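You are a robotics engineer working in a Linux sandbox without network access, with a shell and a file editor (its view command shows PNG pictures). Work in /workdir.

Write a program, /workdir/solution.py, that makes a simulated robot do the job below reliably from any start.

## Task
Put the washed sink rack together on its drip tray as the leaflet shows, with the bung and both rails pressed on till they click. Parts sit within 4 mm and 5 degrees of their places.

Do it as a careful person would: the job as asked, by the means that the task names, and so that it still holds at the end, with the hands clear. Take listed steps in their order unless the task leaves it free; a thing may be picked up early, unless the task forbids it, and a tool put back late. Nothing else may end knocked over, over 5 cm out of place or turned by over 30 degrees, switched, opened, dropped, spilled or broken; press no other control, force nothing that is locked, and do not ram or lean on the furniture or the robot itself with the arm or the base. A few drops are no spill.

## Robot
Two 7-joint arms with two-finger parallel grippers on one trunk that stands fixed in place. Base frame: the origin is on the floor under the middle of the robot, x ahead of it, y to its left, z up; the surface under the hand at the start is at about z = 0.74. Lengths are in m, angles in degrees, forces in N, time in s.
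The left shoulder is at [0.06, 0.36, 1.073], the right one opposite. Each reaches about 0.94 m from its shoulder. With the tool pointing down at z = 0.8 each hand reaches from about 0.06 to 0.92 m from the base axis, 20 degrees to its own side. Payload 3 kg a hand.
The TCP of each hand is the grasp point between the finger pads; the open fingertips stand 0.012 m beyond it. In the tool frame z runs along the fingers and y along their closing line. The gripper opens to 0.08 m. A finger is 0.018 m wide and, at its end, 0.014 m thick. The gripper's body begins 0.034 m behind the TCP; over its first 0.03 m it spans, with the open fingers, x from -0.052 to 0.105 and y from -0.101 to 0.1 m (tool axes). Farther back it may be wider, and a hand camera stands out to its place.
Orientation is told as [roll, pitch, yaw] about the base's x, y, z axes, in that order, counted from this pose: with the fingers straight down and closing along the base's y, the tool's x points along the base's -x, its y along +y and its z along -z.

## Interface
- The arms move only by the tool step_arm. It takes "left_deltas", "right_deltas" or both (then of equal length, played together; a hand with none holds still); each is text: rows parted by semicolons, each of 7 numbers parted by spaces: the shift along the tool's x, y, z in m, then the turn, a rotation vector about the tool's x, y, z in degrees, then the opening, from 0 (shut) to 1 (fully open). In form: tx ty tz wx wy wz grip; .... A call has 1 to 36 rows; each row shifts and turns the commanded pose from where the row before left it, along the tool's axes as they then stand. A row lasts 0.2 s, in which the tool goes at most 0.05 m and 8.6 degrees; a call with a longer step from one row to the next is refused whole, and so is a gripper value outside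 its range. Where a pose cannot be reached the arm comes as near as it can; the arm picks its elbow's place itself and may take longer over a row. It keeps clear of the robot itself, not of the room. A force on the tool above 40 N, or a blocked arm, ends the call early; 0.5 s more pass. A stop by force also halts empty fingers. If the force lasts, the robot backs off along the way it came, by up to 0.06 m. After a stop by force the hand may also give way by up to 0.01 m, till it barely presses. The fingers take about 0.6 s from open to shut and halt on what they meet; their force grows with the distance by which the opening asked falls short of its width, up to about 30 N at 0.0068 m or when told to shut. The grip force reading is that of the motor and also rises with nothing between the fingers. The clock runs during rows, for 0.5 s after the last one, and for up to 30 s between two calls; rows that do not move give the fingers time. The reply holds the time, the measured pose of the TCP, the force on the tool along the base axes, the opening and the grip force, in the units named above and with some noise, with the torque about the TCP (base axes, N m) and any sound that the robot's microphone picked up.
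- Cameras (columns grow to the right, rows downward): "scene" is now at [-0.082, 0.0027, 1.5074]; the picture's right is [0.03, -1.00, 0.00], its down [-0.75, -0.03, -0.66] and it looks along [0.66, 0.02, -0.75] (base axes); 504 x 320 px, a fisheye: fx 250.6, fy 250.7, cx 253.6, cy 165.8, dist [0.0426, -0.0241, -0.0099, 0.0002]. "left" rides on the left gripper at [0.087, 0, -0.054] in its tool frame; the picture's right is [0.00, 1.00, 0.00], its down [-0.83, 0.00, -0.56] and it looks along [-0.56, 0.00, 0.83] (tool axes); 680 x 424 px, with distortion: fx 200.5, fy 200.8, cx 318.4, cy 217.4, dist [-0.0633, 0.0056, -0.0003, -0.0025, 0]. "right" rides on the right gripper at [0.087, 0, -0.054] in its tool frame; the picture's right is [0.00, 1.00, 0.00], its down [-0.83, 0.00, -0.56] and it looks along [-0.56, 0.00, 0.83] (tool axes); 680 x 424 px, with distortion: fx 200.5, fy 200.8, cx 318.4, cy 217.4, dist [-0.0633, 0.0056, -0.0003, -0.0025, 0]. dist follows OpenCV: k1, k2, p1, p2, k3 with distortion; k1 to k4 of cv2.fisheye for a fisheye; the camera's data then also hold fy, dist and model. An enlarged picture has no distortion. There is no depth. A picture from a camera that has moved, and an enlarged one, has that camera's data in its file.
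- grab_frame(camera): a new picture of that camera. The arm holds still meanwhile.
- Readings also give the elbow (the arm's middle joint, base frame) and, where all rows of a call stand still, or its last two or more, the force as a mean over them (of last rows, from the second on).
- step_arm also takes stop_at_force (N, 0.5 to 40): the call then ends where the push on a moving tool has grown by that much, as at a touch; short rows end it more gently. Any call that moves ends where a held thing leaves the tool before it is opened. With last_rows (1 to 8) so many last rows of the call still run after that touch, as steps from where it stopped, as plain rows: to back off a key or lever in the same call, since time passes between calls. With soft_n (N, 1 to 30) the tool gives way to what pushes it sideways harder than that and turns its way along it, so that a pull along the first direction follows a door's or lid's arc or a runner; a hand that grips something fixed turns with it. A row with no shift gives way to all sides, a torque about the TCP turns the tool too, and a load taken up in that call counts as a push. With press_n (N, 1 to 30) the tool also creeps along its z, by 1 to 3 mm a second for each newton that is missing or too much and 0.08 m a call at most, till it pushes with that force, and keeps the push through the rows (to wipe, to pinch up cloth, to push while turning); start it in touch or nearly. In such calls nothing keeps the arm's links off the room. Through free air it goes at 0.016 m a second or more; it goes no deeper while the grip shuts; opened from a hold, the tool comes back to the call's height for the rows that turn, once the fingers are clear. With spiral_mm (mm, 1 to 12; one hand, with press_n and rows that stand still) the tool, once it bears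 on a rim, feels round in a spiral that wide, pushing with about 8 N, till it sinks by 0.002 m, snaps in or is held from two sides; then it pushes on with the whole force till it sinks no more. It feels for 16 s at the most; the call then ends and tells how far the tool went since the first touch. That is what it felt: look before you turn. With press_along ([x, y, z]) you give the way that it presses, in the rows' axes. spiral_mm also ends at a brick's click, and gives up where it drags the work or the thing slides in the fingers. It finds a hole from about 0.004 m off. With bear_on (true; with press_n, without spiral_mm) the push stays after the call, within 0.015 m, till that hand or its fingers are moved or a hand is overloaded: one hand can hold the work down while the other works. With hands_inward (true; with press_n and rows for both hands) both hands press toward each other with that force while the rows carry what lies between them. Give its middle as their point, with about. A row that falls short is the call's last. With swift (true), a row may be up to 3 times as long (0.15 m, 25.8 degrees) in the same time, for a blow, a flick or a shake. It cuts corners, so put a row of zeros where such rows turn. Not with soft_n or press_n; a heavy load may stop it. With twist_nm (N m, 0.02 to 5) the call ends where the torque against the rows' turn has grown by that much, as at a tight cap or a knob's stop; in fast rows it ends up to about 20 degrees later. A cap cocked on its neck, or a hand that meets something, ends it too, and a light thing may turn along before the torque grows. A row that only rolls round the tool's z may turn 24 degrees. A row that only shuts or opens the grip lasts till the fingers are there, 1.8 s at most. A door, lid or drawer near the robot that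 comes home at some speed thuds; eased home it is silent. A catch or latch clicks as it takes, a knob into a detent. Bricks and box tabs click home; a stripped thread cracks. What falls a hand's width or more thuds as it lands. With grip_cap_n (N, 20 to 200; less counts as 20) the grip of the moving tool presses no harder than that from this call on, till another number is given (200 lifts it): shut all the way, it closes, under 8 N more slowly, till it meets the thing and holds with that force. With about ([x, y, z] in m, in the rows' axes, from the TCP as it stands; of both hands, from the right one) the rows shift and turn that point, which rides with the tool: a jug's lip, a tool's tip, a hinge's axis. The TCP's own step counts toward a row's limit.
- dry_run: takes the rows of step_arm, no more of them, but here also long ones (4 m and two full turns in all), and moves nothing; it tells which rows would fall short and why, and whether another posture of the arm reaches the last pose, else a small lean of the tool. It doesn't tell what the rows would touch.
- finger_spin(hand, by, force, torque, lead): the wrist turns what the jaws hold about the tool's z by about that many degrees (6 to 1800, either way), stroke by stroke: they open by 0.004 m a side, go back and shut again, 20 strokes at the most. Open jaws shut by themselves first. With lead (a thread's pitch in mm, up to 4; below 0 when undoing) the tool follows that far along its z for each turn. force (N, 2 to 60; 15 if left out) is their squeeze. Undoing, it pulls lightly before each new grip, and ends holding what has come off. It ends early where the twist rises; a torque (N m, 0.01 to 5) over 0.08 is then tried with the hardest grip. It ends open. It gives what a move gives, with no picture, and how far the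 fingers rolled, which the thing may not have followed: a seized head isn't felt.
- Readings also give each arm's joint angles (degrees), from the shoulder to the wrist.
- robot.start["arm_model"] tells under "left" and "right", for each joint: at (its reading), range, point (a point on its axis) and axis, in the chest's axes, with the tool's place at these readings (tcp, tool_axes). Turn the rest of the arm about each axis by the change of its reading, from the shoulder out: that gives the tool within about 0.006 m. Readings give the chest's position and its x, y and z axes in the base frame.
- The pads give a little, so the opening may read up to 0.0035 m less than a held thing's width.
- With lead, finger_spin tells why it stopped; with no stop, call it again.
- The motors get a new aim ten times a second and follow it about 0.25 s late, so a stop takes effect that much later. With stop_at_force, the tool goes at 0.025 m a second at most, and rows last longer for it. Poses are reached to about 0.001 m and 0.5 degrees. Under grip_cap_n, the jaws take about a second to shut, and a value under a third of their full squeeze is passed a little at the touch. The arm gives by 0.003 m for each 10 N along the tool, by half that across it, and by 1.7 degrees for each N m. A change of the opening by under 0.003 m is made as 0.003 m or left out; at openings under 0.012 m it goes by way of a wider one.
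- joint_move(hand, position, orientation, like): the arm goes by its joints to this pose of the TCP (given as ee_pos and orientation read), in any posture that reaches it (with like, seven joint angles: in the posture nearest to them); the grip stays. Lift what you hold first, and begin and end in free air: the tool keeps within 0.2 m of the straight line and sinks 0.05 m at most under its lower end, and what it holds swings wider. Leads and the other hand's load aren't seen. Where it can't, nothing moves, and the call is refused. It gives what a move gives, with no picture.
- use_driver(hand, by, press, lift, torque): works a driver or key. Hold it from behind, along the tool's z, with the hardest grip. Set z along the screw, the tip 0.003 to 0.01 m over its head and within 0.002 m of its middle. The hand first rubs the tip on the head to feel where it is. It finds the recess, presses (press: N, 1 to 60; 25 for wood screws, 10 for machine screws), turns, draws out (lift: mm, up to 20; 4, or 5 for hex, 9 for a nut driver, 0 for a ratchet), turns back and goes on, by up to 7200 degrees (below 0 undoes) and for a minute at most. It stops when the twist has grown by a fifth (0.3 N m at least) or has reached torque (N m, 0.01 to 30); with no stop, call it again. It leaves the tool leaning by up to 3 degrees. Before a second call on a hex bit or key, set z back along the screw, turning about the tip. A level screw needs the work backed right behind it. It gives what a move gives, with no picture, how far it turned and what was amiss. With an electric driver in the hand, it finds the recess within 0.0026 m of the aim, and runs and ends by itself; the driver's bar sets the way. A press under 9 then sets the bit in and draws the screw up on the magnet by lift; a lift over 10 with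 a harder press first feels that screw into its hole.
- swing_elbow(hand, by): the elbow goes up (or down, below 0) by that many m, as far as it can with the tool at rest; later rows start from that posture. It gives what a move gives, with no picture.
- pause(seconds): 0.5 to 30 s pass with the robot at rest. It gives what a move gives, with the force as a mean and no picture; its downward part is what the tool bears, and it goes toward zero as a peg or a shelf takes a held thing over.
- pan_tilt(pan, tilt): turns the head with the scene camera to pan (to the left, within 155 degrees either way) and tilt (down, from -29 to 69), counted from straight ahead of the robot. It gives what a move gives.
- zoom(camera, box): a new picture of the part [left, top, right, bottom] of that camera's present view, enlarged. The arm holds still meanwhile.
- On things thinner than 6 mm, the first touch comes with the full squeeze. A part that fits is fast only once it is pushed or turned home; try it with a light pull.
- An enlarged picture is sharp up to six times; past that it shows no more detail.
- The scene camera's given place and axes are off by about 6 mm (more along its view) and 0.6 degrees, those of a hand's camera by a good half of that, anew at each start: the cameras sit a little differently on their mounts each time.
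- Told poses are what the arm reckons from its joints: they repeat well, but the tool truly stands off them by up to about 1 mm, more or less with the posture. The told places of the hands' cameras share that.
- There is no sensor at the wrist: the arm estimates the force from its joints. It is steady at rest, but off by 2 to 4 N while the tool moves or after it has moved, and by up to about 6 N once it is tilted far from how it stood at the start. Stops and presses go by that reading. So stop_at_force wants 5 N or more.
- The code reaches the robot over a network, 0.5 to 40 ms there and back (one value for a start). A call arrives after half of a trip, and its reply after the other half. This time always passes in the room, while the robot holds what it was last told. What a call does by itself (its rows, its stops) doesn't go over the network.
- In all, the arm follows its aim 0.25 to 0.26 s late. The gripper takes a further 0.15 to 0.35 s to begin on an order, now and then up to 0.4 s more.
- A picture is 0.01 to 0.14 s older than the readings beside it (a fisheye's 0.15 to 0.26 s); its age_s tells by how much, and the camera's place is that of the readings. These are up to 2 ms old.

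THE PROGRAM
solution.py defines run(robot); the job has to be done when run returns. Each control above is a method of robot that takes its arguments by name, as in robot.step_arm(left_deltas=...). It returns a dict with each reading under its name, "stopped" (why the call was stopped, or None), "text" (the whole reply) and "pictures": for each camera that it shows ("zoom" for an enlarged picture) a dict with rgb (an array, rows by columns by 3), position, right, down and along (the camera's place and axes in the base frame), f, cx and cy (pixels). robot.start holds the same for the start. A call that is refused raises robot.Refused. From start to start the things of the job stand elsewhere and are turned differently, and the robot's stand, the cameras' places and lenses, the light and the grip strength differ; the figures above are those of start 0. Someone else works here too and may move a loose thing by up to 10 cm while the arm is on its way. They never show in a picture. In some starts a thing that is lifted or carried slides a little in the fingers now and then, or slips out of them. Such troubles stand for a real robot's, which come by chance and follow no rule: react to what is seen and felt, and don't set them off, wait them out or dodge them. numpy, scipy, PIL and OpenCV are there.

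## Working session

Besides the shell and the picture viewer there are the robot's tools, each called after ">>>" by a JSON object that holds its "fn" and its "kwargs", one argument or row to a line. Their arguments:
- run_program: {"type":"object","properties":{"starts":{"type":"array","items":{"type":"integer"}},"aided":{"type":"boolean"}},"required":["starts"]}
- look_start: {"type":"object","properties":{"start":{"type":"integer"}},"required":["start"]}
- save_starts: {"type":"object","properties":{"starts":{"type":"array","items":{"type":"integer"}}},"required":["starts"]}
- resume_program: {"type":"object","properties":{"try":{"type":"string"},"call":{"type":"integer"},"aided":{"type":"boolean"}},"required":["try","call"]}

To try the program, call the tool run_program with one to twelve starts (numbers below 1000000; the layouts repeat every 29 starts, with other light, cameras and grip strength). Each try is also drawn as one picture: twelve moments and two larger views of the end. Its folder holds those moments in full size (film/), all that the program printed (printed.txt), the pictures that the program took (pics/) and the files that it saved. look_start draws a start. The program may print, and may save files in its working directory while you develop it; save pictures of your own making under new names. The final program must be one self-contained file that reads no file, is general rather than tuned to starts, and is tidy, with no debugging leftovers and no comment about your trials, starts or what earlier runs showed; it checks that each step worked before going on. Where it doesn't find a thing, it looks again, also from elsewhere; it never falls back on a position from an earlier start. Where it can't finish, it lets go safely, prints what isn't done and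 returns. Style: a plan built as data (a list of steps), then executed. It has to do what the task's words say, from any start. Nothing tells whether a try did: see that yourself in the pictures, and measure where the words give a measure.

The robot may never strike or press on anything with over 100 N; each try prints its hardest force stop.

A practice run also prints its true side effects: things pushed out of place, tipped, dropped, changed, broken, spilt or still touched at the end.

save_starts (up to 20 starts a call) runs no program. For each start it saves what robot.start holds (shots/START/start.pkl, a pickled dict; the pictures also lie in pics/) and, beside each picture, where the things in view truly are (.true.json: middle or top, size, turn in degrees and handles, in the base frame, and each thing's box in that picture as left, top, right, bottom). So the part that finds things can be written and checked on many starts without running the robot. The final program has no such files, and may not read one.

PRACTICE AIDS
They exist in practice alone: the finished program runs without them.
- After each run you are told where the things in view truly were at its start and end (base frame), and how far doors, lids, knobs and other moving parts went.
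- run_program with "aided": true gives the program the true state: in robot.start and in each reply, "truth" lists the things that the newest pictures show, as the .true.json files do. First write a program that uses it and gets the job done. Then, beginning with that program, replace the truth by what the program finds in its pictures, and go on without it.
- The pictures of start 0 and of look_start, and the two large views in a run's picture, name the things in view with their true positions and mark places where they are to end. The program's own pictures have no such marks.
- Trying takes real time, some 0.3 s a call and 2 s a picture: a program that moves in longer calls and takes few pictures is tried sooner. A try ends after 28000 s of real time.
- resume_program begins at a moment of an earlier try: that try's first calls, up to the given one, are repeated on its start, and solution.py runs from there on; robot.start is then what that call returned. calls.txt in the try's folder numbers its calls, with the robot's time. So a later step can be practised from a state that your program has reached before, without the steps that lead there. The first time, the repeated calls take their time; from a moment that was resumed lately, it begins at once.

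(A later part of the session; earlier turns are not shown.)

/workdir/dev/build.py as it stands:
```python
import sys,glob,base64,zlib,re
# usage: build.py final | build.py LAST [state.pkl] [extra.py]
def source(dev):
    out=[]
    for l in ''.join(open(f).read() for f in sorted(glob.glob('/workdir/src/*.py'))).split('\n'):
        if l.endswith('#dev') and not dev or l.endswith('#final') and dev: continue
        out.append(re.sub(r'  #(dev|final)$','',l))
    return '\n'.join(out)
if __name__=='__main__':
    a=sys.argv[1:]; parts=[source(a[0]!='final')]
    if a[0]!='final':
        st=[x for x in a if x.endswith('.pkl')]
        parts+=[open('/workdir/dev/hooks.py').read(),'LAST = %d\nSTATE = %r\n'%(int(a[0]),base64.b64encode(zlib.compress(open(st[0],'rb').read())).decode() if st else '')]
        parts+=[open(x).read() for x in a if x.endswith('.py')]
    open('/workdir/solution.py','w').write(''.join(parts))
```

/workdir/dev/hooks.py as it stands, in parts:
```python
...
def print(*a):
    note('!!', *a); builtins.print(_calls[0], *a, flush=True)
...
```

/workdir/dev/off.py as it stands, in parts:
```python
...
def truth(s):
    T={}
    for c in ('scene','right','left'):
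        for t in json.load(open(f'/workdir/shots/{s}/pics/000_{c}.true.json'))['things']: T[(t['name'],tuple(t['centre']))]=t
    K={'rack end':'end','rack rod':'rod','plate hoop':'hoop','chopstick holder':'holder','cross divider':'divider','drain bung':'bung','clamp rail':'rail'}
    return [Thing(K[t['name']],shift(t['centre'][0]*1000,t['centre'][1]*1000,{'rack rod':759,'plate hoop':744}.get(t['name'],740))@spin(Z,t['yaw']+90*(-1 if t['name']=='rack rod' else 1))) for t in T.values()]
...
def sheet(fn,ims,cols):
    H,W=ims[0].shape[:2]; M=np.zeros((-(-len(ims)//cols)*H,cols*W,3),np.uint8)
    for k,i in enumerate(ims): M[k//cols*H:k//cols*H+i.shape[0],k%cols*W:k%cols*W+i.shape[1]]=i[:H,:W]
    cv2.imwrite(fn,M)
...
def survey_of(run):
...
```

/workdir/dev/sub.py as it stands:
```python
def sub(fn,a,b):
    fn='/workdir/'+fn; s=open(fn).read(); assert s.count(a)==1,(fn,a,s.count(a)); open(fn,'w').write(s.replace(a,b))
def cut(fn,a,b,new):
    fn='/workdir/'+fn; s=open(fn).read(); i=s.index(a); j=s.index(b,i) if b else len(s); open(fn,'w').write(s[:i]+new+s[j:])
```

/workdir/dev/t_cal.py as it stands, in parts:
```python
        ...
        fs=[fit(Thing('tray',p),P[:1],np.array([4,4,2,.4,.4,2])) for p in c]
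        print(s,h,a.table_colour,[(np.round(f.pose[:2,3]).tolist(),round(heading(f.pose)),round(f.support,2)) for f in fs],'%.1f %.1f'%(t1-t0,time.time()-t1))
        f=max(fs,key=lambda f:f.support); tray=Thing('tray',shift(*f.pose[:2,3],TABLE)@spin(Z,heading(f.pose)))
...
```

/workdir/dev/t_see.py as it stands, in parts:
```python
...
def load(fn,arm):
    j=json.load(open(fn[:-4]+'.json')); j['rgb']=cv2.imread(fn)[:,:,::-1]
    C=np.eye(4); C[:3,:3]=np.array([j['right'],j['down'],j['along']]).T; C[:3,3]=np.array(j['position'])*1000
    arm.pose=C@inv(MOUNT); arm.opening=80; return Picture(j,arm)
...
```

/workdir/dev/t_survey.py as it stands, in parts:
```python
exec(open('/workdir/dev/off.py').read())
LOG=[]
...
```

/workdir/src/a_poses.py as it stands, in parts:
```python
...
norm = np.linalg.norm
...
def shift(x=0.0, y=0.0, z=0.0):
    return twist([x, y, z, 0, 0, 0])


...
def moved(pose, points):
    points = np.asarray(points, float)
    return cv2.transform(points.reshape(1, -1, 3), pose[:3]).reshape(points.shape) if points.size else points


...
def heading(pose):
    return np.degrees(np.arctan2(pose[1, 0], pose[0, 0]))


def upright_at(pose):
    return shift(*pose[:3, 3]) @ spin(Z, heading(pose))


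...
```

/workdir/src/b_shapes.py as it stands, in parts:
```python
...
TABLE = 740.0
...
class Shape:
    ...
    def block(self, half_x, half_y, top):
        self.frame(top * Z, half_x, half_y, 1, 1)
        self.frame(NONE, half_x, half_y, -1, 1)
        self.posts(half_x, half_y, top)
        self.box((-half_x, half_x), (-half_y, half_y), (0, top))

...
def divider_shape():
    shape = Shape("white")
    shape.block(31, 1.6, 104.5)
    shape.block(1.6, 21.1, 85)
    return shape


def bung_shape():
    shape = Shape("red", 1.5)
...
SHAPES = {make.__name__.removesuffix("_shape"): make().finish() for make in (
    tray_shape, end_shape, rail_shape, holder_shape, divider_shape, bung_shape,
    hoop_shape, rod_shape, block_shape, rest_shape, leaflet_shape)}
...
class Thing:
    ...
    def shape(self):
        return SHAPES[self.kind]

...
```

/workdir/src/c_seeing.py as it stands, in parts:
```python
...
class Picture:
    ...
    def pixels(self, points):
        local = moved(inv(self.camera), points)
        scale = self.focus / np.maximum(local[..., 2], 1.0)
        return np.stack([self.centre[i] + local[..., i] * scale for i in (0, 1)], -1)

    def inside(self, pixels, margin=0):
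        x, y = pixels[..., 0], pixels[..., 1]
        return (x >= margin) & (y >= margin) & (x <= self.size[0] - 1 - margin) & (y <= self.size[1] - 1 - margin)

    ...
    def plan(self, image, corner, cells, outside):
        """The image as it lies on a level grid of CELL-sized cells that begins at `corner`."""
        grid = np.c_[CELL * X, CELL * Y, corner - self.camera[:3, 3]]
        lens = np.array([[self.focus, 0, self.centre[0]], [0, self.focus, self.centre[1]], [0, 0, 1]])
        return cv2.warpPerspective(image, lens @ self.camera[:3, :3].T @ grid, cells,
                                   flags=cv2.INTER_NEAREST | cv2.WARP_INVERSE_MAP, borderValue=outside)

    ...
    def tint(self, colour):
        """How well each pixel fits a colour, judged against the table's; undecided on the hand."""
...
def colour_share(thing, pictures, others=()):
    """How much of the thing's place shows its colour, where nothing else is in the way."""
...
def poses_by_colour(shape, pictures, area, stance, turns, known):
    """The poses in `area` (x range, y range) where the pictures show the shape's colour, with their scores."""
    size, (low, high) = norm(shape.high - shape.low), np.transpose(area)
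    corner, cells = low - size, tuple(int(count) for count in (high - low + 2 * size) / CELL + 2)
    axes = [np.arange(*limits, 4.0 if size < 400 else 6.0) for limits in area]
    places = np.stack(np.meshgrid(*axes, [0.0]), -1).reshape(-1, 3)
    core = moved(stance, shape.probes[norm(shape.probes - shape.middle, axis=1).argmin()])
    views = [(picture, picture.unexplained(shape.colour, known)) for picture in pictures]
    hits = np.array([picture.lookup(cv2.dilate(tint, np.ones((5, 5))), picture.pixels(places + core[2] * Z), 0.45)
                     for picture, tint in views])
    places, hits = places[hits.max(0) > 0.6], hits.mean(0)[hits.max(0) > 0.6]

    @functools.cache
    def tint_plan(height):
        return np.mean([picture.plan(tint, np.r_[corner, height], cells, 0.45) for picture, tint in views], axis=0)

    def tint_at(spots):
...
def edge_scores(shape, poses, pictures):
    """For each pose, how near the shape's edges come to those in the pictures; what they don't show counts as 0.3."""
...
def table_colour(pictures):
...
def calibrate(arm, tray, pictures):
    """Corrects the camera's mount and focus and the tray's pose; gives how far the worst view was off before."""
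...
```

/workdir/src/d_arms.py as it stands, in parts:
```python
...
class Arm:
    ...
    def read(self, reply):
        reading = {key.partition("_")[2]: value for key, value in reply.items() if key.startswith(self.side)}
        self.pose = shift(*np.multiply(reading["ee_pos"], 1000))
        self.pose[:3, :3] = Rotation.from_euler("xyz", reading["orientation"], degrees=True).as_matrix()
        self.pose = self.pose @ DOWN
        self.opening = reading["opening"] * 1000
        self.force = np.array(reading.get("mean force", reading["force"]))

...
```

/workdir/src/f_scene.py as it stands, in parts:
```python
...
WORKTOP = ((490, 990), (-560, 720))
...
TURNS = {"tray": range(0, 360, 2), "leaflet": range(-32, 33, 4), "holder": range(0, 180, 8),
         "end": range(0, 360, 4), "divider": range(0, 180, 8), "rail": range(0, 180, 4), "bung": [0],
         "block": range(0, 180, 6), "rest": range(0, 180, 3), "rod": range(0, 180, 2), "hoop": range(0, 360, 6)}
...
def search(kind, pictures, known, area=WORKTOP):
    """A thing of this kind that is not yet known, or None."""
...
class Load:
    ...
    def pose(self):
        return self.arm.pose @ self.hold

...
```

```bash
cd /workdir; cat > dev/t_div.py <<'EOF'
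exec(open('/workdir/dev/off.py').read())
def note(*a): pass
import os
for run in sys.argv[1:]:
    s,arms,pics=survey_of(run)
    fn=f'/tmp/cal_{run}.pkl'
    if os.path.exists(fn):
        cal,tp=pickle.load(open(fn,'rb'))
        for side in arms: arms[side].mount,arms[side].zoom,arms[side].table_colour=cal[side]
        tray=Thing('tray',tp)
    else:
        for side in ('right','left'):
            arm=arms[side]; P=pics[side]; arm.table_colour=table_colour(P)
            for i,p in enumerate(P):
                tray=search('tray',[p],[])
                if tray: break
            tray.pose = shift(z=TABLE - tray.pose[2, 3]) @ upright_at(tray.pose)
            assert any(calibrate(arm,tray,P)<1.5 for k in range(4))
        pickle.dump(({h:(a.mount,a.zoom,a.table_colour) for h,a in arms.items()},tray.pose),open(fn,'wb'))
    P=pics['right']+pics['left']; T=truth(s%29); known=[tray]
    known+=[search('leaflet',P,known)]+[t for t in T if t.kind in('holder','end')]
    d=[t for t in T if t.kind=='divider'][0]; shape=SHAPES['divider']
    t0=time.time()
    poses,colour=poses_by_colour(shape,P,WORKTOP,shift(z=TABLE),TURNS['divider'],known)
    t1=time.time(); es=edge_scores(shape,poses,P); t2=time.time()
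    dist=norm(poses[:,:2,3]-d.pose[:2,3],axis=1); ang=np.abs((np.degrees(np.arctan2(poses[:,1,0],poses[:,0,0]))-heading(d.pose)+90)%180-90)
    good=(dist<5)&(ang<9)
    print(run,d.pose[:2,3],'%.1f %.1f'%(t1-t0,t2-t1),'colour range',colour[[0,-1]],'good',good.sum(),'colour',colour[good][:3],'edge',es[good][:3],'true edge',edge_scores(shape,d.pose[None],P),'share',round(colour_share(d,P,known),2),'best',(colour+es).max().round(2),poses[(colour+es).argmax()][:2,3],es[(colour+es).argmax()].round(2),flush=True)
EOF
python3 dev/t_div.py 020_start1 022_start5 024_start5 026_start34 026_start37 024_start10 024_start11 025_start16
```

```text
020_start1 [ 585. -340.] 0.3 0.2 colour range [0.37 0.35] good 0 colour [] edge [] true edge [0.06] share 0.63 best 0.29 [485.82  81.03] -0.07
022_start5 [ 648. -361.] 0.3 0.2 colour range [0.39 0.36] good 0 colour [] edge [] true edge [0.11] share 0.72 best 0.32 [513.41 166.9 ] -0.06
024_start5 [ 648. -361.] 0.4 0.3 colour range [0.39 0.35] good 0 colour [] edge [] true edge [0.11] share 0.71 best 0.33 [ 640.71 -360.97] -0.03
026_start34 [ 648. -361.] 0.4 0.2 colour range [0.36 0.33] good 0 colour [] edge [] true edge [0.11] share 0.69 best 0.35 [ 646.92 -353.47] 0.01
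026_start37 [ 610. -331.] 0.3 0.2 colour range [0.38 0.35] good 0 colour [] edge [] true edge [0.08] share 0.61 best 0.31 [515.39 171.58] -0.07
024_start10 [ 731. -344.] 0.3 0.2 colour range [0.48 0.36] good 10 colour [0.48 0.48 0.47] edge [0.12 0.13 0.11] true edge [0.17] share 0.89 best 0.61 [ 730.32 -342.77] 0.13
024_start11 [ 710. -333.] 0.4 0.2 colour range [0.39 0.36] good 5 colour [0.37 0.37 0.36] edge [0.08 0.04 0.05] true edge [0.13] share 0.75 best 0.46 [ 708.99 -334.88] 0.08
025_start16 [ 708. -355.] 0.4 0.2 colour range [0.45 0.34] good 16 colour [0.45 0.45 0.44] edge [0.11 0.09 0.07] true edge [0.16] share 0.84 best 0.56 [ 706.32 -354.77] 0.11
```

```bash
cd /workdir; python3 - <<'EOF'
exec(open('/workdir/dev/sub.py').read())
sub('src/c_seeing.py','''        return np.mean([picture.plan(tint, np.r_[corner, height], cells, 0.45) for picture, tint in views], axis=0)
''','''        votes = np.array([picture.plan(tint - 0.45, np.r_[corner, height], cells, 0) for picture, tint in views])
        return 0.45 + votes.sum(0) / (np.count_nonzero(votes, axis=0) + 1).astype(np.float32)
''')
EOF
python3 dev/t_div.py 020_start1 022_start5 024_start5 026_start34 026_start37 024_start10 024_start11 025_start16
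```

```text
020_start1 [ 585. -340.] 0.4 0.2 colour range [0.54 0.45] good 1 colour [0.45] edge [0.01] true edge [0.06] share 0.63 best 0.48 [ 493.41 -193.1 ] -0.04
022_start5 [ 648. -361.] 0.5 0.2 colour range [0.57 0.47] good 0 colour [] edge [] true edge [0.11] share 0.72 best 0.49 [ 644.88 -356.3 ] 0.01
024_start5 [ 648. -361.] 0.4 0.2 colour range [0.56 0.47] good 0 colour [] edge [] true edge [0.11] share 0.71 best 0.5 [ 634.8  -372.01] -0.02
026_start34 [ 648. -361.] 0.6 0.2 colour range [0.56 0.46] good 0 colour [] edge [] true edge [0.11] share 0.69 best 0.54 [ 496.71 -192.97] -0.03
026_start37 [ 610. -331.] 0.6 0.2 colour range [0.55 0.49] good 0 colour [] edge [] true edge [0.08] share 0.61 best 0.5 [ 512.71 -140.97] -0.05
024_start10 [ 731. -344.] 0.5 0.2 colour range [0.71 0.49] good 10 colour [0.71 0.71 0.7 ] edge [0.12 0.13 0.11] true edge [0.17] share 0.89 best 0.84 [ 730.32 -342.77] 0.13
024_start11 [ 710. -333.] 0.5 0.2 colour range [0.57 0.49] good 10 colour [0.57 0.57 0.55] edge [0.1  0.11 0.08] true edge [0.13] share 0.75 best 0.67 [ 708.89 -331.59] 0.11
025_start16 [ 708. -355.] 0.5 0.2 colour range [0.68 0.48] good 16 colour [0.68 0.67 0.66] edge [0.11 0.09 0.07] true edge [0.16] share 0.84 best 0.78 [ 706.32 -354.77] 0.11
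```

```bash
cd /workdir; cat > dev/t_div2.py <<'EOF'
exec(open('/workdir/dev/off.py').read())
ims=[]
for run in sys.argv[1:]:
    s,arms,pics=survey_of(run)
    cal,tp=pickle.load(open(f'/tmp/cal_{run}.pkl','rb'))
    for side in arms: arms[side].mount,arms[side].zoom,arms[side].table_colour=cal[side]
    d=[t for t in truth(s%29) if t.kind=='divider'][0]
    for p in pics['right']+pics['left']:
        px=p.pixels(d.corners)
        if p.inside(px).any():
            c=px.mean(0); r=130
            M=np.array([[1,0,r-c[0]],[0,1,r-c[1]]])
            a=cv2.warpAffine(np.clip(p.rgb[:,:,::-1],0,255).astype(np.uint8),M,(2*r,2*r)); b=cv2.cvtColor(cv2.warpAffine((p.tint('white')*255).astype(np.uint8),M,(2*r,2*r)),cv2.COLOR_GRAY2BGR)
            for u,v in p.pixels(moved(d.pose,d.shape.probes))-c+r: cv2.circle(b,(int(u),int(v)),2,(0,0,255),-1)
            ims.append(np.vstack([a,b]))
sheet('/tmp/div.png',ims,5)
EOF
python3 dev/t_div2.py 024_start5 020_start1 026_start37
```

```text
(no output)
```

View /tmp/div.png

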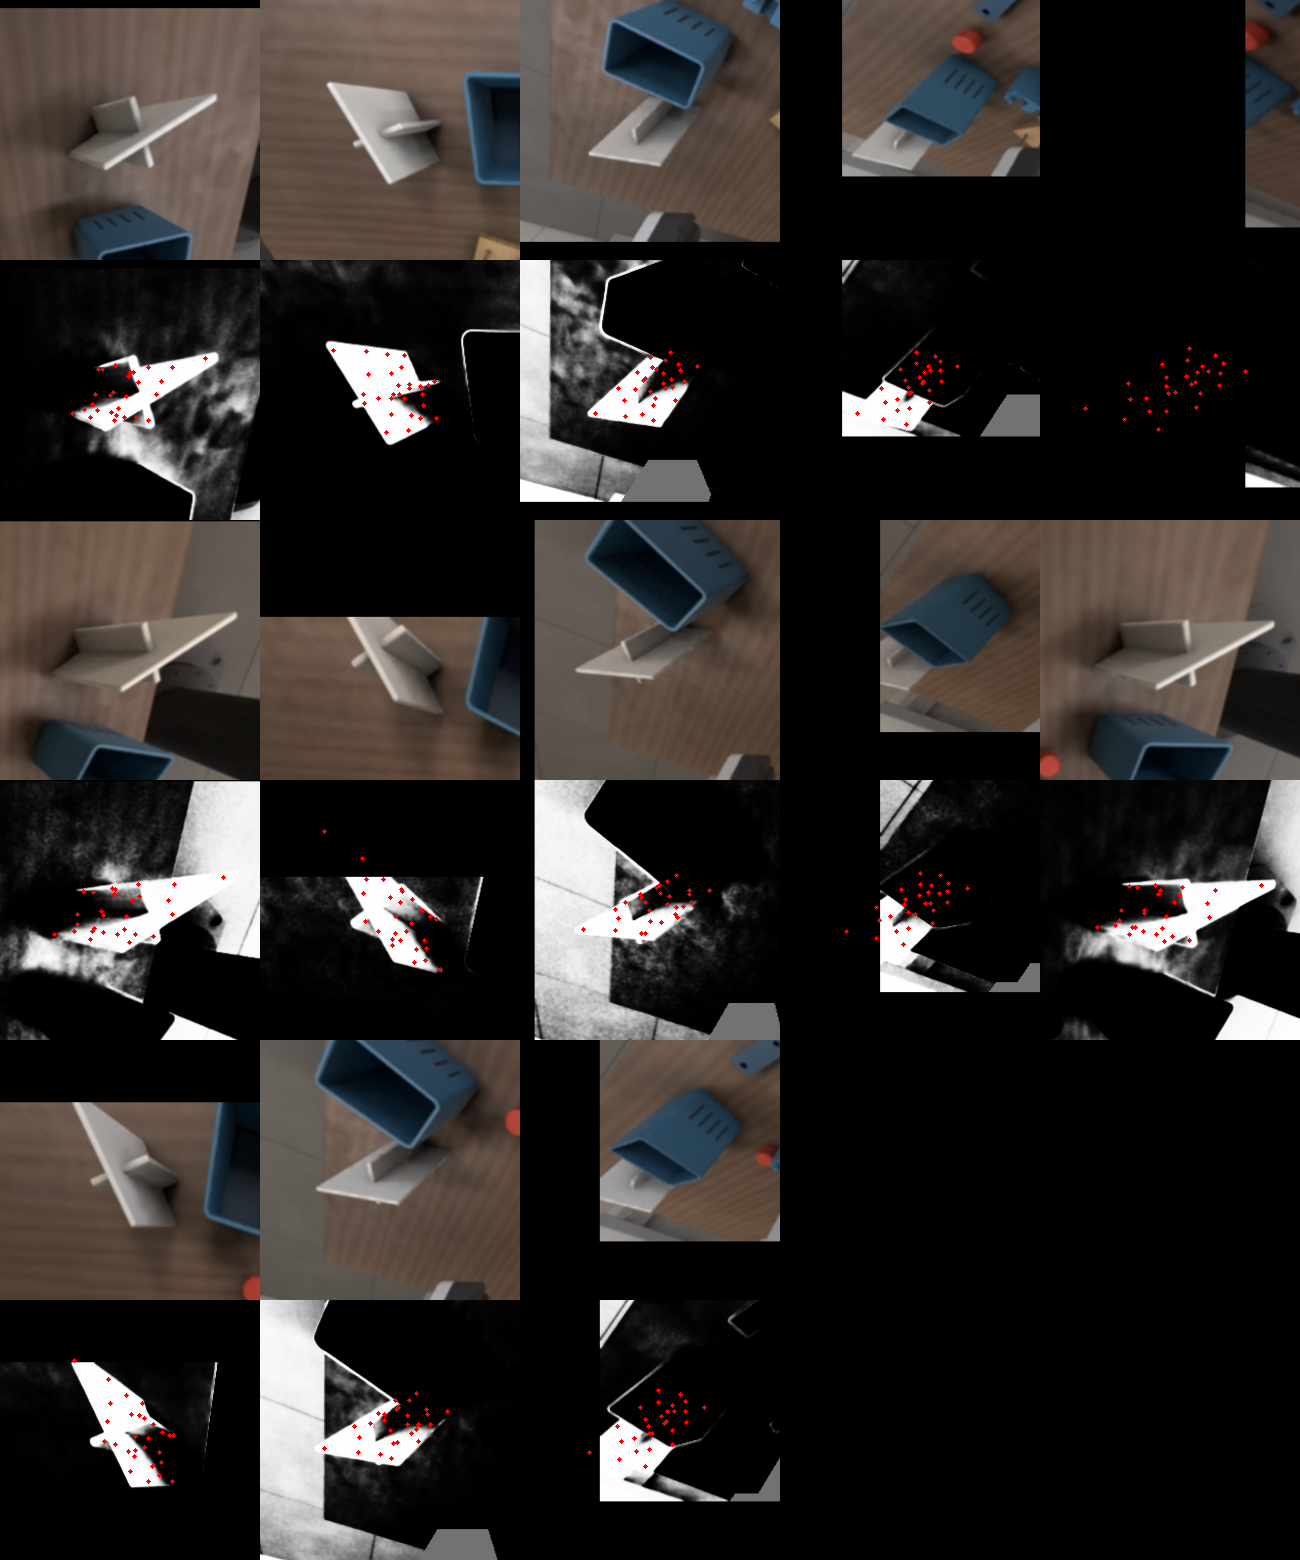

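```bash
cd /workdir; python3 - <<'EOF'
exec(open('/workdir/dev/sub.py').read())
sub('src/b_shapes.py','''    shape.block(1.6, 21.1, 85)
''','''    shape.block(1.6, 21.1, 85)
    # Its foot is mostly in shadow.
    shape.probes = [(x, 0, z) for z in (102, 55, 88, 72) for x in (-28, 28, -17, 17)] + [(0, 0, 94), (0, 0, 102)]
    shape.probes += [(0, y, 84) for y in (-19, -10, 10, 19)]
''')
sub('src/c_seeing.py','''shape.probes[norm(shape.probes - shape.middle, axis=1).argmin()])''','''shape.probes[norm(shape.probes - np.mean(shape.probes, 0), axis=1).argmin()])''')
EOF
python3 dev/t_div.py 020_start1 022_start5 024_start5 026_start34 026_start37 024_start10 024_start11 025_start16
```

```text
020_start1 [ 585. -340.] 0.2 0.2 colour range [0.7  0.51] good 13 colour [0.7  0.67 0.67] edge [0.05 0.   0.02] true edge [0.06] share 0.99 best 0.74 [ 585.93 -338.86] 0.05
022_start5 [ 648. -361.] 0.2 0.2 colour range [0.77 0.56] good 9 colour [0.77 0.77 0.74] edge [0.07 0.09 0.04] true edge [0.11] share 1.0 best 0.86 [ 647.24 -362.39] 0.09
024_start5 [ 648. -361.] 0.2 0.2 colour range [0.78 0.56] good 9 colour [0.78 0.77 0.74] edge [0.09 0.07 0.04] true edge [0.11] share 1.0 best 0.87 [ 647.24 -362.39] 0.09
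026_start34 [ 648. -361.] 0.2 0.2 colour range [0.78 0.55] good 9 colour [0.78 0.77 0.76] edge [0.08 0.08 0.04] true edge [0.11] share 0.99 best 0.86 [ 647.24 -362.39] 0.08
026_start37 [ 610. -331.] 0.2 0.2 colour range [0.75 0.57] good 14 colour [0.75 0.74 0.73] edge [0.06 0.02 0.01] true edge [0.08] share 0.98 best 0.81 [ 611.24 -330.39] 0.06
024_start10 [ 731. -344.] 0.2 0.2 colour range [0.78 0.54] good 9 colour [0.78 0.78 0.75] edge [0.16 0.1  0.09] true edge [0.17] share 0.99 best 0.94 [ 730.58 -345.4 ] 0.16
024_start11 [ 710. -333.] 0.2 0.2 colour range [0.77 0.57] good 13 colour [0.77 0.77 0.77] edge [0.07 0.09 0.09] true edge [0.13] share 0.99 best 0.87 [ 710. -334.] 0.11
025_start16 [ 708. -355.] 0.2 0.2 colour range [0.8  0.56] good 13 colour [0.8  0.79 0.77] edge [0.09 0.12 0.06] true edge [0.16] share 0.99 best 0.91 [ 706.58 -353.4 ] 0.12
```

```bash
cd /workdir; A="020_start1 022_start5 024_start5 026_start34 026_start37 024_start10 024_start11 024_start12 024_start13 024_start14 025_start15 025_start16"; B="025_start17 025_start18 025_start19 026_start30 020_start0 020_start2 020_start3 022_start4 022_start6 022_start7 022_start9 018_start8"; (OMP_NUM_THREADS=1 python3 dev/t_survey.py $A > /tmp/a.txt 2>&1 &); OMP_NUM_THREADS=1 python3 dev/t_survey.py $B > /tmp/b.txt 2>&1; sleep 20; cat /tmp/a.txt /tmp/b.txt
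```

```text
020_start1 6+13s extra rounds 0 sup 0.46 [1.08 0.47] []
022_start5 6+11s extra rounds 0 sup 0.56 [1.61 0.43] []
024_start5 5+11s extra rounds 0 sup 0.54 [1.87 0.45] []
026_start34 4+12s extra rounds 0 sup 0.55 [1.09 0.46] []
026_start37 4+13s extra rounds 0 sup 0.52 [3.32 0.5 ] []
024_start10 5+14s extra rounds 0 sup 0.49 [1.22 0.72] []
024_start11 4+12s extra rounds 0 sup 0.54 [0.96 0.53] []
024_start12 6+13s extra rounds 0 sup 0.44 [1.85 0.74] []
024_start13 5+12s extra rounds 0 sup 0.5 [2.02 0.53] []
024_start14 4+12s extra rounds 0 sup 0.51 [2.42 0.32] []
025_start15 5+13s extra rounds 0 sup 0.49 [0.91 0.44] []
025_start16 7+13s extra rounds 0 sup 0.56 [1.05 0.45] []
025_start17 5+14s extra rounds 0 sup 0.51 [1.62 0.52] []
025_start18 7+11s extra rounds 0 sup 0.54 [1.77 0.49] []
025_start19 4+10s extra rounds 0 sup 0.43 [1.53 0.43] []
026_start30 4+13s extra rounds 0 sup 0.46 [1.01 0.47] []
020_start0 7+13s extra rounds 0 sup 0.47 [1.06 0.73] []
020_start2 4+13s extra rounds 0 sup 0.49 [1.79 0.43] []
020_start3 5+12s extra rounds 0 sup 0.51 [1.49 0.43] []
022_start4 6+12s extra rounds 0 sup 0.45 [2.01 0.34] []
022_start6 5+12s extra rounds 0 sup 0.44 [1.51 0.76] []
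022_start7 4+13s extra rounds 0 sup 0.5 [1.12 0.47] []
022_start9 5+14s extra rounds 0 sup 0.51 [1.29 0.41] []
018_start8 4+13s extra rounds 0 sup 0.57 [1.25 0.52] []
```

```bash
cd /workdir; cp -r src old/src_run027; python3 dev/build.py 16; python3 -c "import ast;ast.parse(open('solution.py').read())"; cat dev/hooks.py
```

```text
# ======================= development hooks =======================
import pickle, base64, time, zlib, builtins, traceback
np.set_printoptions(precision=1, suppress=True, linewidth=200)
_calls = [0]; _shown = [0]
def note(*a):
    with open('notes.txt', 'a') as o: builtins.print(_calls[0], *[round(float(x), 2) if isinstance(x, (float, np.floating)) else x for x in a], file=o)
def print(*a):
    note('!!', *a); builtins.print(_calls[0], *a, flush=True)
def show(pic, things, tag=''):
    im = np.clip(pic.rgb, 0, 255).astype(np.uint8)[:, :, ::-1].copy()
    for t in things:
        P, _, _ = model_edges(t, pic, things)
        for u, v in pic.pixels(P): cv2.circle(im, (int(u * 8), int(v * 8)), 5, (0, 255, 0), -1, cv2.LINE_AA, 3)
    cv2.imwrite('o_%03d%s.jpg' % (_calls[0], tag), cv2.rotate(im, cv2.ROTATE_180))
    pickle.dump([(t.kind, t.pose) for t in things], open('t_%03d%s.pkl' % (_calls[0], tag), 'wb'))
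_look = Arm.look
def _spy_look(a, *x, **k):
    pic = _look(a, *x, **k)
    pickle.dump(dict(pose=a.pose, opening=a.opening, mount=a.mount, told_mount=a.told_mount, zoom=a.zoom, table_colour=a.table_colour, side=a.side), open('p_%03d.pkl' % _calls[0], 'wb'))
    return pic
Arm.look = _spy_look
class _Spy:
    def __init__(s, r): s._r = r; s.start = r.start; s.Refused = r.Refused
    def __getattr__(s, n):
        f = getattr(s._r, n)
        def g(**k):
            _calls[0] += 1
            r = f(**k)
            with open('replies.txt', 'a') as o: o.write('%d %s %s\n   %s\n' % (_calls[0], n, {a: (b if len(str(b)) < 60 else '%d rows' % len(str(b).split(';'))) for a, b in k.items()}, r['text'].replace('\n', ' ')))
            for h in re.findall('heard:.*', r['text']): note('  ', h)
            if r.get('stopped') and 'stop_at_force' not in k: note('STOPPED', r['stopped'][:200])
            return r
        return g
def _dump(job, i):
    st = dict(i=i, calls=_calls[0], things=[(t.kind, t.pose) for t in job.things], placed={n: job.things.index(t) for n, t in job.placed.items()},
              active=job.active and job.active.side, arms={s: {k: v for k, v in vars(a).items() if k not in ('robot', 'lens')} for s, a in job.arms.items()},
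              lens={s: {k: v for k, v in a.lens.items() if k != 'rgb'} for s, a in job.arms.items()},
              extra=dict(dropped=[], confirmed=[]))
    pickle.dump(st, open('state_%02d_call%d.pkl' % (i, _calls[0]), 'wb'))
def _load(robot, st):
    job = Job.__new__(Job); job.robot = robot; job.arms = {}; job.load = None
    for s, d in st['arms'].items():
        a = Arm.__new__(Arm); vars(a).update(d); a.robot = robot; a.lens = st['lens'][s]; job.arms[s] = a
    job.things = [Thing(k, p) for k, p in st['things']]; job.placed = {n: job.things[i] for n, i in st['placed'].items()}
    job.active = job.arms.get(st['active']); vars(job).update(st['extra']); _calls[0] = st['calls']
    return job
def run(robot):
    robot = _Spy(robot); t0 = time.time()
    try:
        if STATE:
            st = pickle.loads(zlib.decompress(base64.b64decode(STATE))); job = _load(robot, st); first = st['i']
        else:
            job = Job(robot); job.survey(); first = 0
        for i in range(first, LAST):
            _dump(job, i); note('==', PLAN[i].name); job.do(PLAN[i])
        _dump(job, LAST)
        if LAST == len(PLAN): job.withdraw()
    except Exception:
        print(traceback.format_exc()[-700:])
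    print('real', round(time.time() - t0), 'placed', len(job.placed) - 1)
```

>>> {"fn": "run_program", "kwargs": {
  "starts": [41,42,43,44,45,46]
}}

```text
start 41: the program ran to its end; ended at 868 s after 418 calls; force stops 0; side effects: none; picture: runs/027_start41/film.png
truly, at the start (base frame, m): rack end middle [0.776, -0.137, 0.77], turned -92.0 degrees; rack end middle [0.778, -0.182, 0.77], turned 89.0 degrees; rack rod middle [0.567, 0.453, 0.759], turned -177.0 degrees; rack rod middle [0.599, 0.455, 0.759], turned -177.0 degrees; rack rod middle [0.631, 0.456, 0.759], turned -177.0 degrees; rack rod middle [0.663, 0.458, 0.759], turned -177.0 degrees; rack rod middle [0.694, 0.459, 0.759], turned -177.0 degrees; rack rod middle [0.726, 0.461, 0.759], turned -177.0 degrees; rack rod middle [0.758, 0.462, 0.759], turned -177.0 degrees; plate hoop middle [0.917, -0.266, 0.778], turned -104.0 degrees; plate hoop middle [0.907, -0.305, 0.778], turned -104.0 degrees; chopstick holder middle [0.756, -0.246, 0.785], turned -83.0 degrees; cross divider middle [0.605, -0.291, 0.792], turned -49.0 degrees; drain bung middle [0.633, -0.159, 0.752], turned -64.0 degrees; clamp rail middle [0.549, 0.179, 0.747], turned 1.0 degrees; clamp rail middle [0.633, 0.098, 0.747], turned 0.0 degrees
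truly, at the end (base frame, m): rack end middle [0.776, 0.02, 0.774], turned -90.0 degrees; rack end middle [0.774, 0.25, 0.774], turned 90.0 degrees; rack rod middle [0.852, 0.135, 0.788], turned 1.0 degrees; rack rod middle [0.827, 0.135, 0.788], turned 1.0 degrees; rack rod middle [0.801, 0.134, 0.788], turned 1.0 degrees; rack rod middle [0.775, 0.134, 0.788], turned 1.0 degrees; rack rod middle [0.749, 0.134, 0.788], turned 1.0 degrees; rack rod middle [0.723, 0.134, 0.788], turned 1.0 degrees; rack rod middle [0.697, 0.134, 0.788], turned 1.0 degrees; plate hoop middle [0.776, 0.02, 0.828], turned -90.0 degrees; plate hoop middle [0.774, 0.25, 0.828], turned 91.0 degrees; chopstick holder middle [0.821, -0.037, 0.789], turned -90.0 degrees; cross divider middle [0.82, -0.037, 0.8], turned 91.0 degrees; drain bung middle [0.716, -0.037, 0.759], turned 7.0 degrees; clamp rail middle [0.774, 0.25, 0.801], turned 90.0 degrees; clamp rail middle [0.776, 0.02, 0.801], turned -90.0 degrees
55 right end: the right arm was stopped: stopped in row 13 (right hand): the held thing left the tool; the commanded pose is now the measured one
418 real 825 placed 16

start 42: the program ran to its end; ended at 778 s after 393 calls; force stops 0; side effects: none; picture: runs/027_start42/film.png
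truly, at the start (base frame, m): rack end middle [0.741, -0.122, 0.77], turned -87.0 degrees; rack end middle [0.787, -0.18, 0.77], turned 97.0 degrees; rack rod middle [0.716, 0.456, 0.759], turned 172.0 degrees; rack rod middle [0.748, 0.452, 0.759], turned 172.0 degrees; rack rod middle [0.779, 0.447, 0.759], turned 172.0 degrees; rack rod middle [0.811, 0.443, 0.759], turned 172.0 degrees; rack rod middle [0.843, 0.439, 0.759], turned 172.0 degrees; rack rod middle [0.875, 0.435, 0.759], turned 172.0 degrees; rack rod middle [0.906, 0.431, 0.759], turned 172.0 degrees; plate hoop middle [0.83, -0.282, 0.778], turned -70.0 degrees; plate hoop middle [0.844, -0.319, 0.778], turned -70.0 degrees; chopstick holder middle [0.718, -0.252, 0.785], turned -98.0 degrees; cross divider middle [0.597, -0.261, 0.792], turned -78.0 degrees; drain bung middle [0.585, -0.152, 0.752], turned -71.0 degrees; clamp rail middle [0.568, 0.225, 0.747], turned -10.0 degrees; clamp rail middle [0.569, 0.003, 0.747], turned 10.0 degrees
truly, at the end (base frame, m): rack end middle [0.775, 0.249, 0.774], turned 90.0 degrees; rack end middle [0.775, 0.019, 0.774], turned -90.0 degrees; rack rod middle [0.853, 0.134, 0.788], turned 0.0 degrees; rack rod middle [0.827, 0.135, 0.788], turned 0.0 degrees; rack rod middle [0.801, 0.133, 0.788], turned 0.0 degrees; rack rod middle [0.775, 0.133, 0.788], turned 0.0 degrees; rack rod middle [0.749, 0.133, 0.788], turned 0.0 degrees; rack rod middle [0.723, 0.133, 0.788], turned 0.0 degrees; rack rod middle [0.697, 0.133, 0.788], turned 0.0 degrees; plate hoop middle [0.775, 0.249, 0.828], turned -90.0 degrees; plate hoop middle [0.776, 0.019, 0.828], turned -90.0 degrees; chopstick holder middle [0.821, -0.037, 0.789], turned -90.0 degrees;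 cross divider middle [0.822, -0.037, 0.8], turned 91.0 degrees; drain bung middle [0.716, -0.038, 0.76], turned -31.0 degrees; clamp rail middle [0.775, 0.249, 0.801], turned 90.0 degrees; clamp rail middle [0.775, 0.019, 0.801], turned 90.0 degrees
393 real 756 placed 16

start 43: the program ran to its end; ended at 861 s after 429 calls; force stops 0; side effects: none; picture: runs/027_start43/film.png
truly, at the start (base frame, m): rack end middle [0.796, -0.123, 0.77], turned -91.0 degrees; rack end middle [0.802, -0.198, 0.77], turned 92.0 degrees; rack rod middle [0.683, 0.431, 0.759], turned 180.0 degrees; rack rod middle [0.715, 0.431, 0.759], turned 180.0 degrees; rack rod middle [0.747, 0.43, 0.759], turned 180.0 degrees; rack rod middle [0.779, 0.43, 0.759], turned 180.0 degrees; rack rod middle [0.811, 0.43, 0.759], turned 180.0 degrees; rack rod middle [0.843, 0.43, 0.759], turned 180.0 degrees; rack rod middle [0.875, 0.43, 0.759], turned 180.0 degrees; plate hoop middle [0.93, -0.283, 0.778], turned -118.0 degrees; plate hoop middle [0.911, -0.318, 0.778], turned -118.0 degrees; chopstick holder middle [0.79, -0.302, 0.785], turned -114.0 degrees; cross divider middle [0.653, -0.316, 0.792], turned -77.0 degrees; drain bung middle [0.604, -0.116, 0.752], turned -88.0 degrees; clamp rail middle [0.58, 0.257, 0.747], turned 7.0 degrees; clamp rail middle [0.588, 0.015, 0.747], turned -8.0 degrees
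truly, at the end (base frame, m): rack end middle [0.775, 0.013, 0.774], turned -90.0 degrees; rack end middle [0.775, 0.242, 0.774], turned 90.0 degrees; rack rod middle [0.853, 0.127, 0.788], turned 0.0 degrees; rack rod middle [0.828, 0.127, 0.788], turned 0.0 degrees; rack rod middle [0.802, 0.127, 0.788], turned 0.0 degrees; rack rod middle [0.776, 0.127, 0.788], turned 0.0 degrees; rack rod middle [0.75, 0.128, 0.788], turned 0.0 degrees; rack rod middle [0.723, 0.127, 0.788], turned 0.0 degrees; rack rod middle [0.697, 0.127, 0.788], turned 0.0 degrees; plate hoop middle [0.776, 0.012, 0.828], turned -90.0 degrees; plate hoop middle [0.775, 0.243, 0.828], turned -90.0 degrees; chopstick holder middle [0.82, -0.045, 0.789], turned -90.0 degrees; cross divider middle [0.821, -0.044, 0.8], turned -90.0 degrees; drain bung middle [0.715, -0.044, 0.76], turned -117.0 degrees; clamp rail middle [0.775, 0.242, 0.801], turned 90.0 degrees; clamp rail middle [0.775, 0.013, 0.801], turned -90.0 degrees
429 real 841 placed 16

start 44: the program ran to its end; ended at 805 s after 401 calls; force stops 0; side effects: none; picture: runs/027_start44/film.png
truly, at the start (base frame, m): rack end middle [0.78, -0.136, 0.77], turned -89.0 degrees; rack end middle [0.827, -0.183, 0.77], turned 90.0 degrees; rack rod middle [0.702, 0.488, 0.759], turned 160.0 degrees; rack rod middle [0.732, 0.477, 0.759], turned 160.0 degrees; rack rod middle [0.762, 0.467, 0.759], turned 160.0 degrees; rack rod middle [0.792, 0.456, 0.759], turned 160.0 degrees; rack rod middle [0.822, 0.445, 0.759], turned 160.0 degrees; rack rod middle [0.852, 0.434, 0.759], turned 160.0 degrees; rack rod middle [0.883, 0.424, 0.759], turned 160.0 degrees; plate hoop middle [0.881, -0.295, 0.778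], turned -83.0 degrees; plate hoop middle [0.886, -0.335, 0.778], turned -83.0 degrees; chopstick holder middle [0.661, -0.238, 0.785], turned -82.0 degrees; cross divider middle [0.705, -0.323, 0.792], turned -93.0 degrees; drain bung middle [0.569, -0.186, 0.752], turned -83.0 degrees; clamp rail middle [0.571, 0.222, 0.747], turned 10.0 degrees; clamp rail middle [0.597, -0.017, 0.747], turned 22.0 degrees
truly, at the end (base frame, m): rack end middle [0.775, 0.019, 0.774], turned -90.0 degrees; rack end middle [0.774, 0.249, 0.774], turned 90.0 degrees; rack rod middle [0.852, 0.133, 0.788], turned 0.0 degrees; rack rod middle [0.827, 0.134, 0.788], turned 0.0 degrees; rack rod middle [0.801, 0.133, 0.788], turned 0.0 degrees; rack rod middle [0.775, 0.133, 0.788], turned 0.0 degrees; rack rod middle [0.748, 0.133, 0.788], turned 0.0 degrees; rack rod middle [0.723, 0.133, 0.788], turned 0.0 degrees; rack rod middle [0.696, 0.133, 0.788], turned 0.0 degrees; plate hoop middle [0.775, 0.249, 0.828], turned 90.0 degrees; plate hoop middle [0.775, 0.019, 0.828], turned -90.0 degrees; chopstick holder middle [0.82, -0.038, 0.789], turned -90.0 degrees; cross divider middle [0.82, -0.038, 0.8], turned 90.0 degrees; drain bung middle [0.715, -0.038, 0.76], turned -102.0 degrees; clamp rail middle [0.774, 0.249, 0.801], turned 90.0 degrees; clamp rail middle [0.775, 0.019, 0.801], turned -90.0 degrees
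401 real 742 placed 16

start 45: the program ran to its end; ended at 811 s after 414 calls; force stops 0; side effects: none; picture: runs/027_start45/film.png
truly, at the start (base frame, m): rack end middle [0.769, -0.109, 0.77], turned -88.0 degrees; rack end middle [0.859, -0.193, 0.77], turned 89.0 degrees; rack rod middle [0.672, 0.427, 0.759], turned 178.0 degrees; rack rod middle [0.704, 0.426, 0.759], turned 178.0 degrees; rack rod middle [0.736, 0.425, 0.759], turned 178.0 degrees; rack rod middle [0.768, 0.424, 0.759], turned 178.0 degrees; rack rod middle [0.8, 0.423, 0.759], turned 178.0 degrees; rack rod middle [0.832, 0.422, 0.759], turned 178.0 degrees; rack rod middle [0.864, 0.42, 0.759], turned 178.0 degrees; plate hoop middle [0.873, -0.285, 0.778], turned -89.0 degrees; plate hoop middle [0.873, -0.325, 0.778], turned -89.0 degrees; chopstick holder middle [0.608, -0.248, 0.785], turned -70.0 degrees; cross divider middle [0.708, -0.355, 0.792], turned -110.0 degrees; drain bung middle [0.701, -0.19, 0.752], turned -88.0 degrees; clamp rail middle [0.571, 0.218, 0.747], turned -12.0 degrees; clamp rail middle [0.583, -0.033, 0.747], turned 14.0 degrees
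truly, at the end (base frame, m): rack end middle [0.776, 0.018, 0.774], turned -90.0 degrees; rack end middle [0.776, 0.249, 0.774], turned 90.0 degrees; rack rod middle [0.854, 0.133, 0.788], turned 0.0 degrees; rack rod middle [0.829, 0.134, 0.788], turned 0.0 degrees; rack rod middle [0.803, 0.132, 0.788], turned 0.0 degrees; rack rod middle [0.776, 0.132, 0.788], turned 0.0 degrees; rack rod middle [0.751, 0.132, 0.788], turned 0.0 degrees; rack rod middle [0.724, 0.132, 0.788], turned 0.0 degrees; rack rod middle [0.698, 0.132, 0.788], turned 0.0 degrees; plate hoop middle [0.777, 0.018, 0.828], turned -90.0 degrees; plate hoop middle [0.776, 0.248, 0.828], turned -90.0 degrees; chopstick holder middle [0.822, -0.039, 0.789], turned -90.0 degrees; cross divider middle [0.821, -0.038, 0.8], turned 91.0 degrees; drain bung middle [0.717, -0.039, 0.76], turned 13.0 degrees; clamp rail middle [0.776, 0.249, 0.801], turned 90.0 degrees; clamp rail middle [0.776, 0.018, 0.801], turned -90.0 degrees
414 real 778 placed 16

start 46: the program ran to its end; ended at 850 s after 433 calls; force stops 0; side effects: none; picture: runs/027_start46/film.png
truly, at the start (base frame, m): rack end middle [0.781, -0.127, 0.77], turned -88.0 degrees; rack end middle [0.764, -0.177, 0.77], turned 94.0 degrees; rack rod middle [0.618, 0.476, 0.759], turned 180.0 degrees; rack rod middle [0.65, 0.476, 0.759], turned 180.0 degrees; rack rod middle [0.682, 0.476, 0.759], turned 180.0 degrees; rack rod middle [0.714, 0.475, 0.759], turned 180.0 degrees; rack rod middle [0.746, 0.475, 0.759], turned 180.0 degrees; rack rod middle [0.778, 0.475, 0.759], turned 180.0 degrees; rack rod middle [0.81, 0.475, 0.759], turned 180.0 degrees; plate hoop middle [0.891, -0.284, 0.778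], turned -73.0 degrees; plate hoop middle [0.902, -0.322, 0.778], turned -73.0 degrees; chopstick holder middle [0.643, -0.258, 0.785], turned -106.0 degrees; cross divider middle [0.734, -0.286, 0.792], turned -82.0 degrees; drain bung middle [0.604, -0.15, 0.752], turned -98.0 degrees; clamp rail middle [0.613, 0.228, 0.747], turned 9.0 degrees; clamp rail middle [0.606, -0.005, 0.747], turned -15.0 degrees
truly, at the end (base frame, m): rack end middle [0.773, 0.019, 0.774], turned -90.0 degrees; rack end middle [0.773, 0.249, 0.774], turned 90.0 degrees; rack rod middle [0.851, 0.133, 0.788], turned 0.0 degrees; rack rod middle [0.825, 0.133, 0.788], turned 0.0 degrees; rack rod middle [0.799, 0.133, 0.788], turned 0.0 degrees; rack rod middle [0.773, 0.133, 0.788], turned 0.0 degrees; rack rod middle [0.747, 0.133, 0.788], turned 0.0 degrees; rack rod middle [0.721, 0.133, 0.788], turned 0.0 degrees; rack rod middle [0.695, 0.133, 0.788], turned 0.0 degrees; plate hoop middle [0.773, 0.249, 0.828], turned -90.0 degrees; plate hoop middle [0.773, 0.019, 0.828], turned -90.0 degrees; chopstick holder middle [0.818, -0.038, 0.789], turned -90.0 degrees; cross divider middle [0.819, -0.038, 0.8], turned -91.0 degrees; drain bung middle [0.714, -0.038, 0.759], turned 22.0 degrees; clamp rail middle [0.773, 0.019, 0.801], turned -90.0 degrees; clamp rail middle [0.773, 0.249, 0.801], turned 90.0 degrees
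313 left hoop: the right arm does not get where it should
433 real 825 placed 16
```

```bash
cd /workdir; awk '$1>=38 && $1<=80' runs/027_start41/notes.txt | grep -v " sees " | cut -c1-200; echo; awk '$1>=296 && $1<=325' runs/027_start46/notes.txt | grep -v " sees " | cut -c1-200;  awk '$1>=308 && $1<=316' runs/027_start46/track.txt | cut -c1-200; grep -h "left the tool" runs/0[12]*/notes.txt /dev/null | cut -c1-80; grep -l "left the tool" runs/*/replies.txt
```

```text
38 down [ 0.3 -0.   8.9] [-0.1 -2.1 -1.2]
39    heard: snap
39 pressed [ 3.1 -1.5 -0.4] 1
44 rack [ 3.  -0.7  0.6] 0.2 [777.9 100.4] 0.84 85
44 after [ 0.1 -0.2  0.3 -0.   0.  -0. ] 0.89 83
44 == right end
44 make room holder 5.86 2.85 0.02
44 take holder right 0.0 [ 0.  0. 77.] [ 6.7  0.  -0.   0. ] [ 6.7  0.  -0.   0. ]
50 before take [ 0.2  0.   0.   0.  -0.  -0.1] 0.64 251
53 gripped 49.8 [-0.  -0.1 -1.3  0.1 -0.2  0.2] [ 1.4 -0.1  1.7]
55 STOPPED stopped in row 13 (right hand): the held thing left the tool; the commanded pose is now the measured one
55 !! right end: the right arm was stopped: stopped in row 13 (right hand): the held thing left the tool; the commanded pose is now the measured one
57 LOST holder [ 649.1 -429.9  740. ]
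61   offer holder [ 644.9 -425.6  739.5   -1.6   -0.8    6.8] 0.23 0.74 459
61   offer holder [ 661.5 -420.5  739.5    0.4   -0.5    7.4] 0.68 1.0 489
61   offer holder [ 662.9 -424.2  740.    -0.9    0.4  179.6] 0.33 0.97 468
61   offer holder [ 666.6 -419.7  739.3    0.5   -1.8    6.7] 0.45 1.0 486
61   offer holder [ 661.5 -420.5  739.5    0.4   -0.5    7.4] 0.69 1.0 489
61   offer holder [ 663.1 -424.1  751.4   -1.3    0.1  179.6] 0.29 0.93 504
61   offer holder [ 651.8 -429.1  750.8   -0.2   -1.8  105.6] 0.21 0.7 470
61   offer holder [ 651.6 -433.4  790.2   -0.7   -0.1   95.2] 0.23 0.63 527
61   offer holder [ 663.4 -425.9  786.6   -0.1    0.4  175.8] 0.2 0.69 504
61   offer holder [ 660.8 -420.6  787.3    0.2    1.1    8.1] 0.21 0.73 502
61 take end right 2.8 [-26.   0.  45.] [-1.7 -0.  -0.   0. ] [ 0.2 -0.  -0.   0. ]
66 before take [ 0.2  0.   0.4  0.  -0.  -0. ] 0.85 258
69 gripped 23.7 [-0.1 -0.1  0.1 -0.1  0.2  0.1] [ 0.2 -0.3  1.2]
72 in hand [ 0.3 -0.  -0.5  0.  -0.1 -0.1] 0.86 150
72 rack [-1.  -0.   0.8] 0.05 [776.9 100.3] 0.78 465
72 base [-0.   0.1 -0. ] -0.03 0.81 377
77 down [ 0.6  0.2 -0.1] [ 1.3 -0.9  2.9]

301 before take [-0.   0.  -0.   0.  -0.  -0.1] 0.76 135
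304 gripped 5.3 [-1.2  0.9 -1.4  0.1 -0.3 -0.4] [-1.3 -0.4  0.4]
307 block 0.88 0.98 1.06
309 in hand [ 1.8 -0.1  7.5  0.1  1.5 -0.2] 0.71 105
309 rack [-0.5 -0.1  0.2] 0.04 [773.7  99. ] 0.78 335
309 base [-0.2  0.   0.1] -0.03 0.8 122
313 !! left hoop: the right arm does not get where it should
319 down [ 0.7 -0.2 13.3] [-0.5 -0.6  0.1]
320 down [ 0.4 -0.2 12.9] [ 0.4 -0.3  0.5]
323 take hoop right 1.8 [ 1.1  0.  61.2] [ 16.9   4.7 -15.3   0. ] [  0.   0. -16.   0.]
308 right [-115.4  314.7   66.9] [1.  0.1 1.2] [ 0.1  0.  -0. ] 5.0 [ 0.2 -0.2 -1.7] {} False
310 right [ -1.3 -12.    7.7] [0.7 0.2 1. ] [ 0.2  0.2 -0.3] 5.0 [-0.7 -0.6  0.2] {} False
311 right [  0.   0. -18.] [1.3 0.1 3.1] [ 0.2  0.3 -0.2] 5.0 [-0.5 -0.4  2.9] {'stop_at_force': 10} False
312 right [-1.3 -0.1 -3.1] [0.3 0.5 2.9] [-0.1 -0.  -0.2] 5.0 [ 2.5 -1.2  7.4] {} False
313 right [-0.3 -0.5 -2.9] [0.4 0.4 2.5] [ 0.1 -0.1  0.2] 5.0 [ 3.2 -0.9  9.4] {} False
314 right [ 117.4 -302.4  -44.9] [ 0.6  0.2 -5.1] [ 0.  -0.1  0.4] 5.0 [ 0.9 -0.4 -0. ] {} False
315 right [-0.6 -0.2  5.1] [-0.7 -0.1 -0.1] [ 0.  -0.1 -0.2] 5.0 [-0.9 -0.  -1.5] {} False
316 right [ 0.  0. -3.] [-0.5 -0.   0.7] [ 0.  -0.1 -0.1] 5.0 [-1.  -0.7 -1.3] {} False
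147 STOPPED stopped in row 6 (left hand): the held thing left the tool; the comm
147 !! rod 4: the left arm was stopped: stopped in row 6 (left hand): the held t
114 STOPPED stopped in row 7 (left hand): the held thing left the tool; the comm
114 !! rod 1: the left arm was stopped: stopped in row 7 (left hand): the held t
361 STOPPED stopped in row 2 (right hand): the held thing left the tool; the com
78 STOPPED stopped in row 36 (left hand): the held thing left the tool; the comm
78 !! left end: the left arm was stopped: stopped in row 36 (left hand): the hel
55 STOPPED stopped in row 13 (right hand): the held thing left the tool; the com
55 !! right end: the right arm was stopped: stopped in row 13 (right hand): the 
runs/020_start3/replies.txt
runs/022_start3/replies.txt
runs/022_start5/replies.txt
runs/024_start13/replies.txt
runs/027_start41/replies.txt
```

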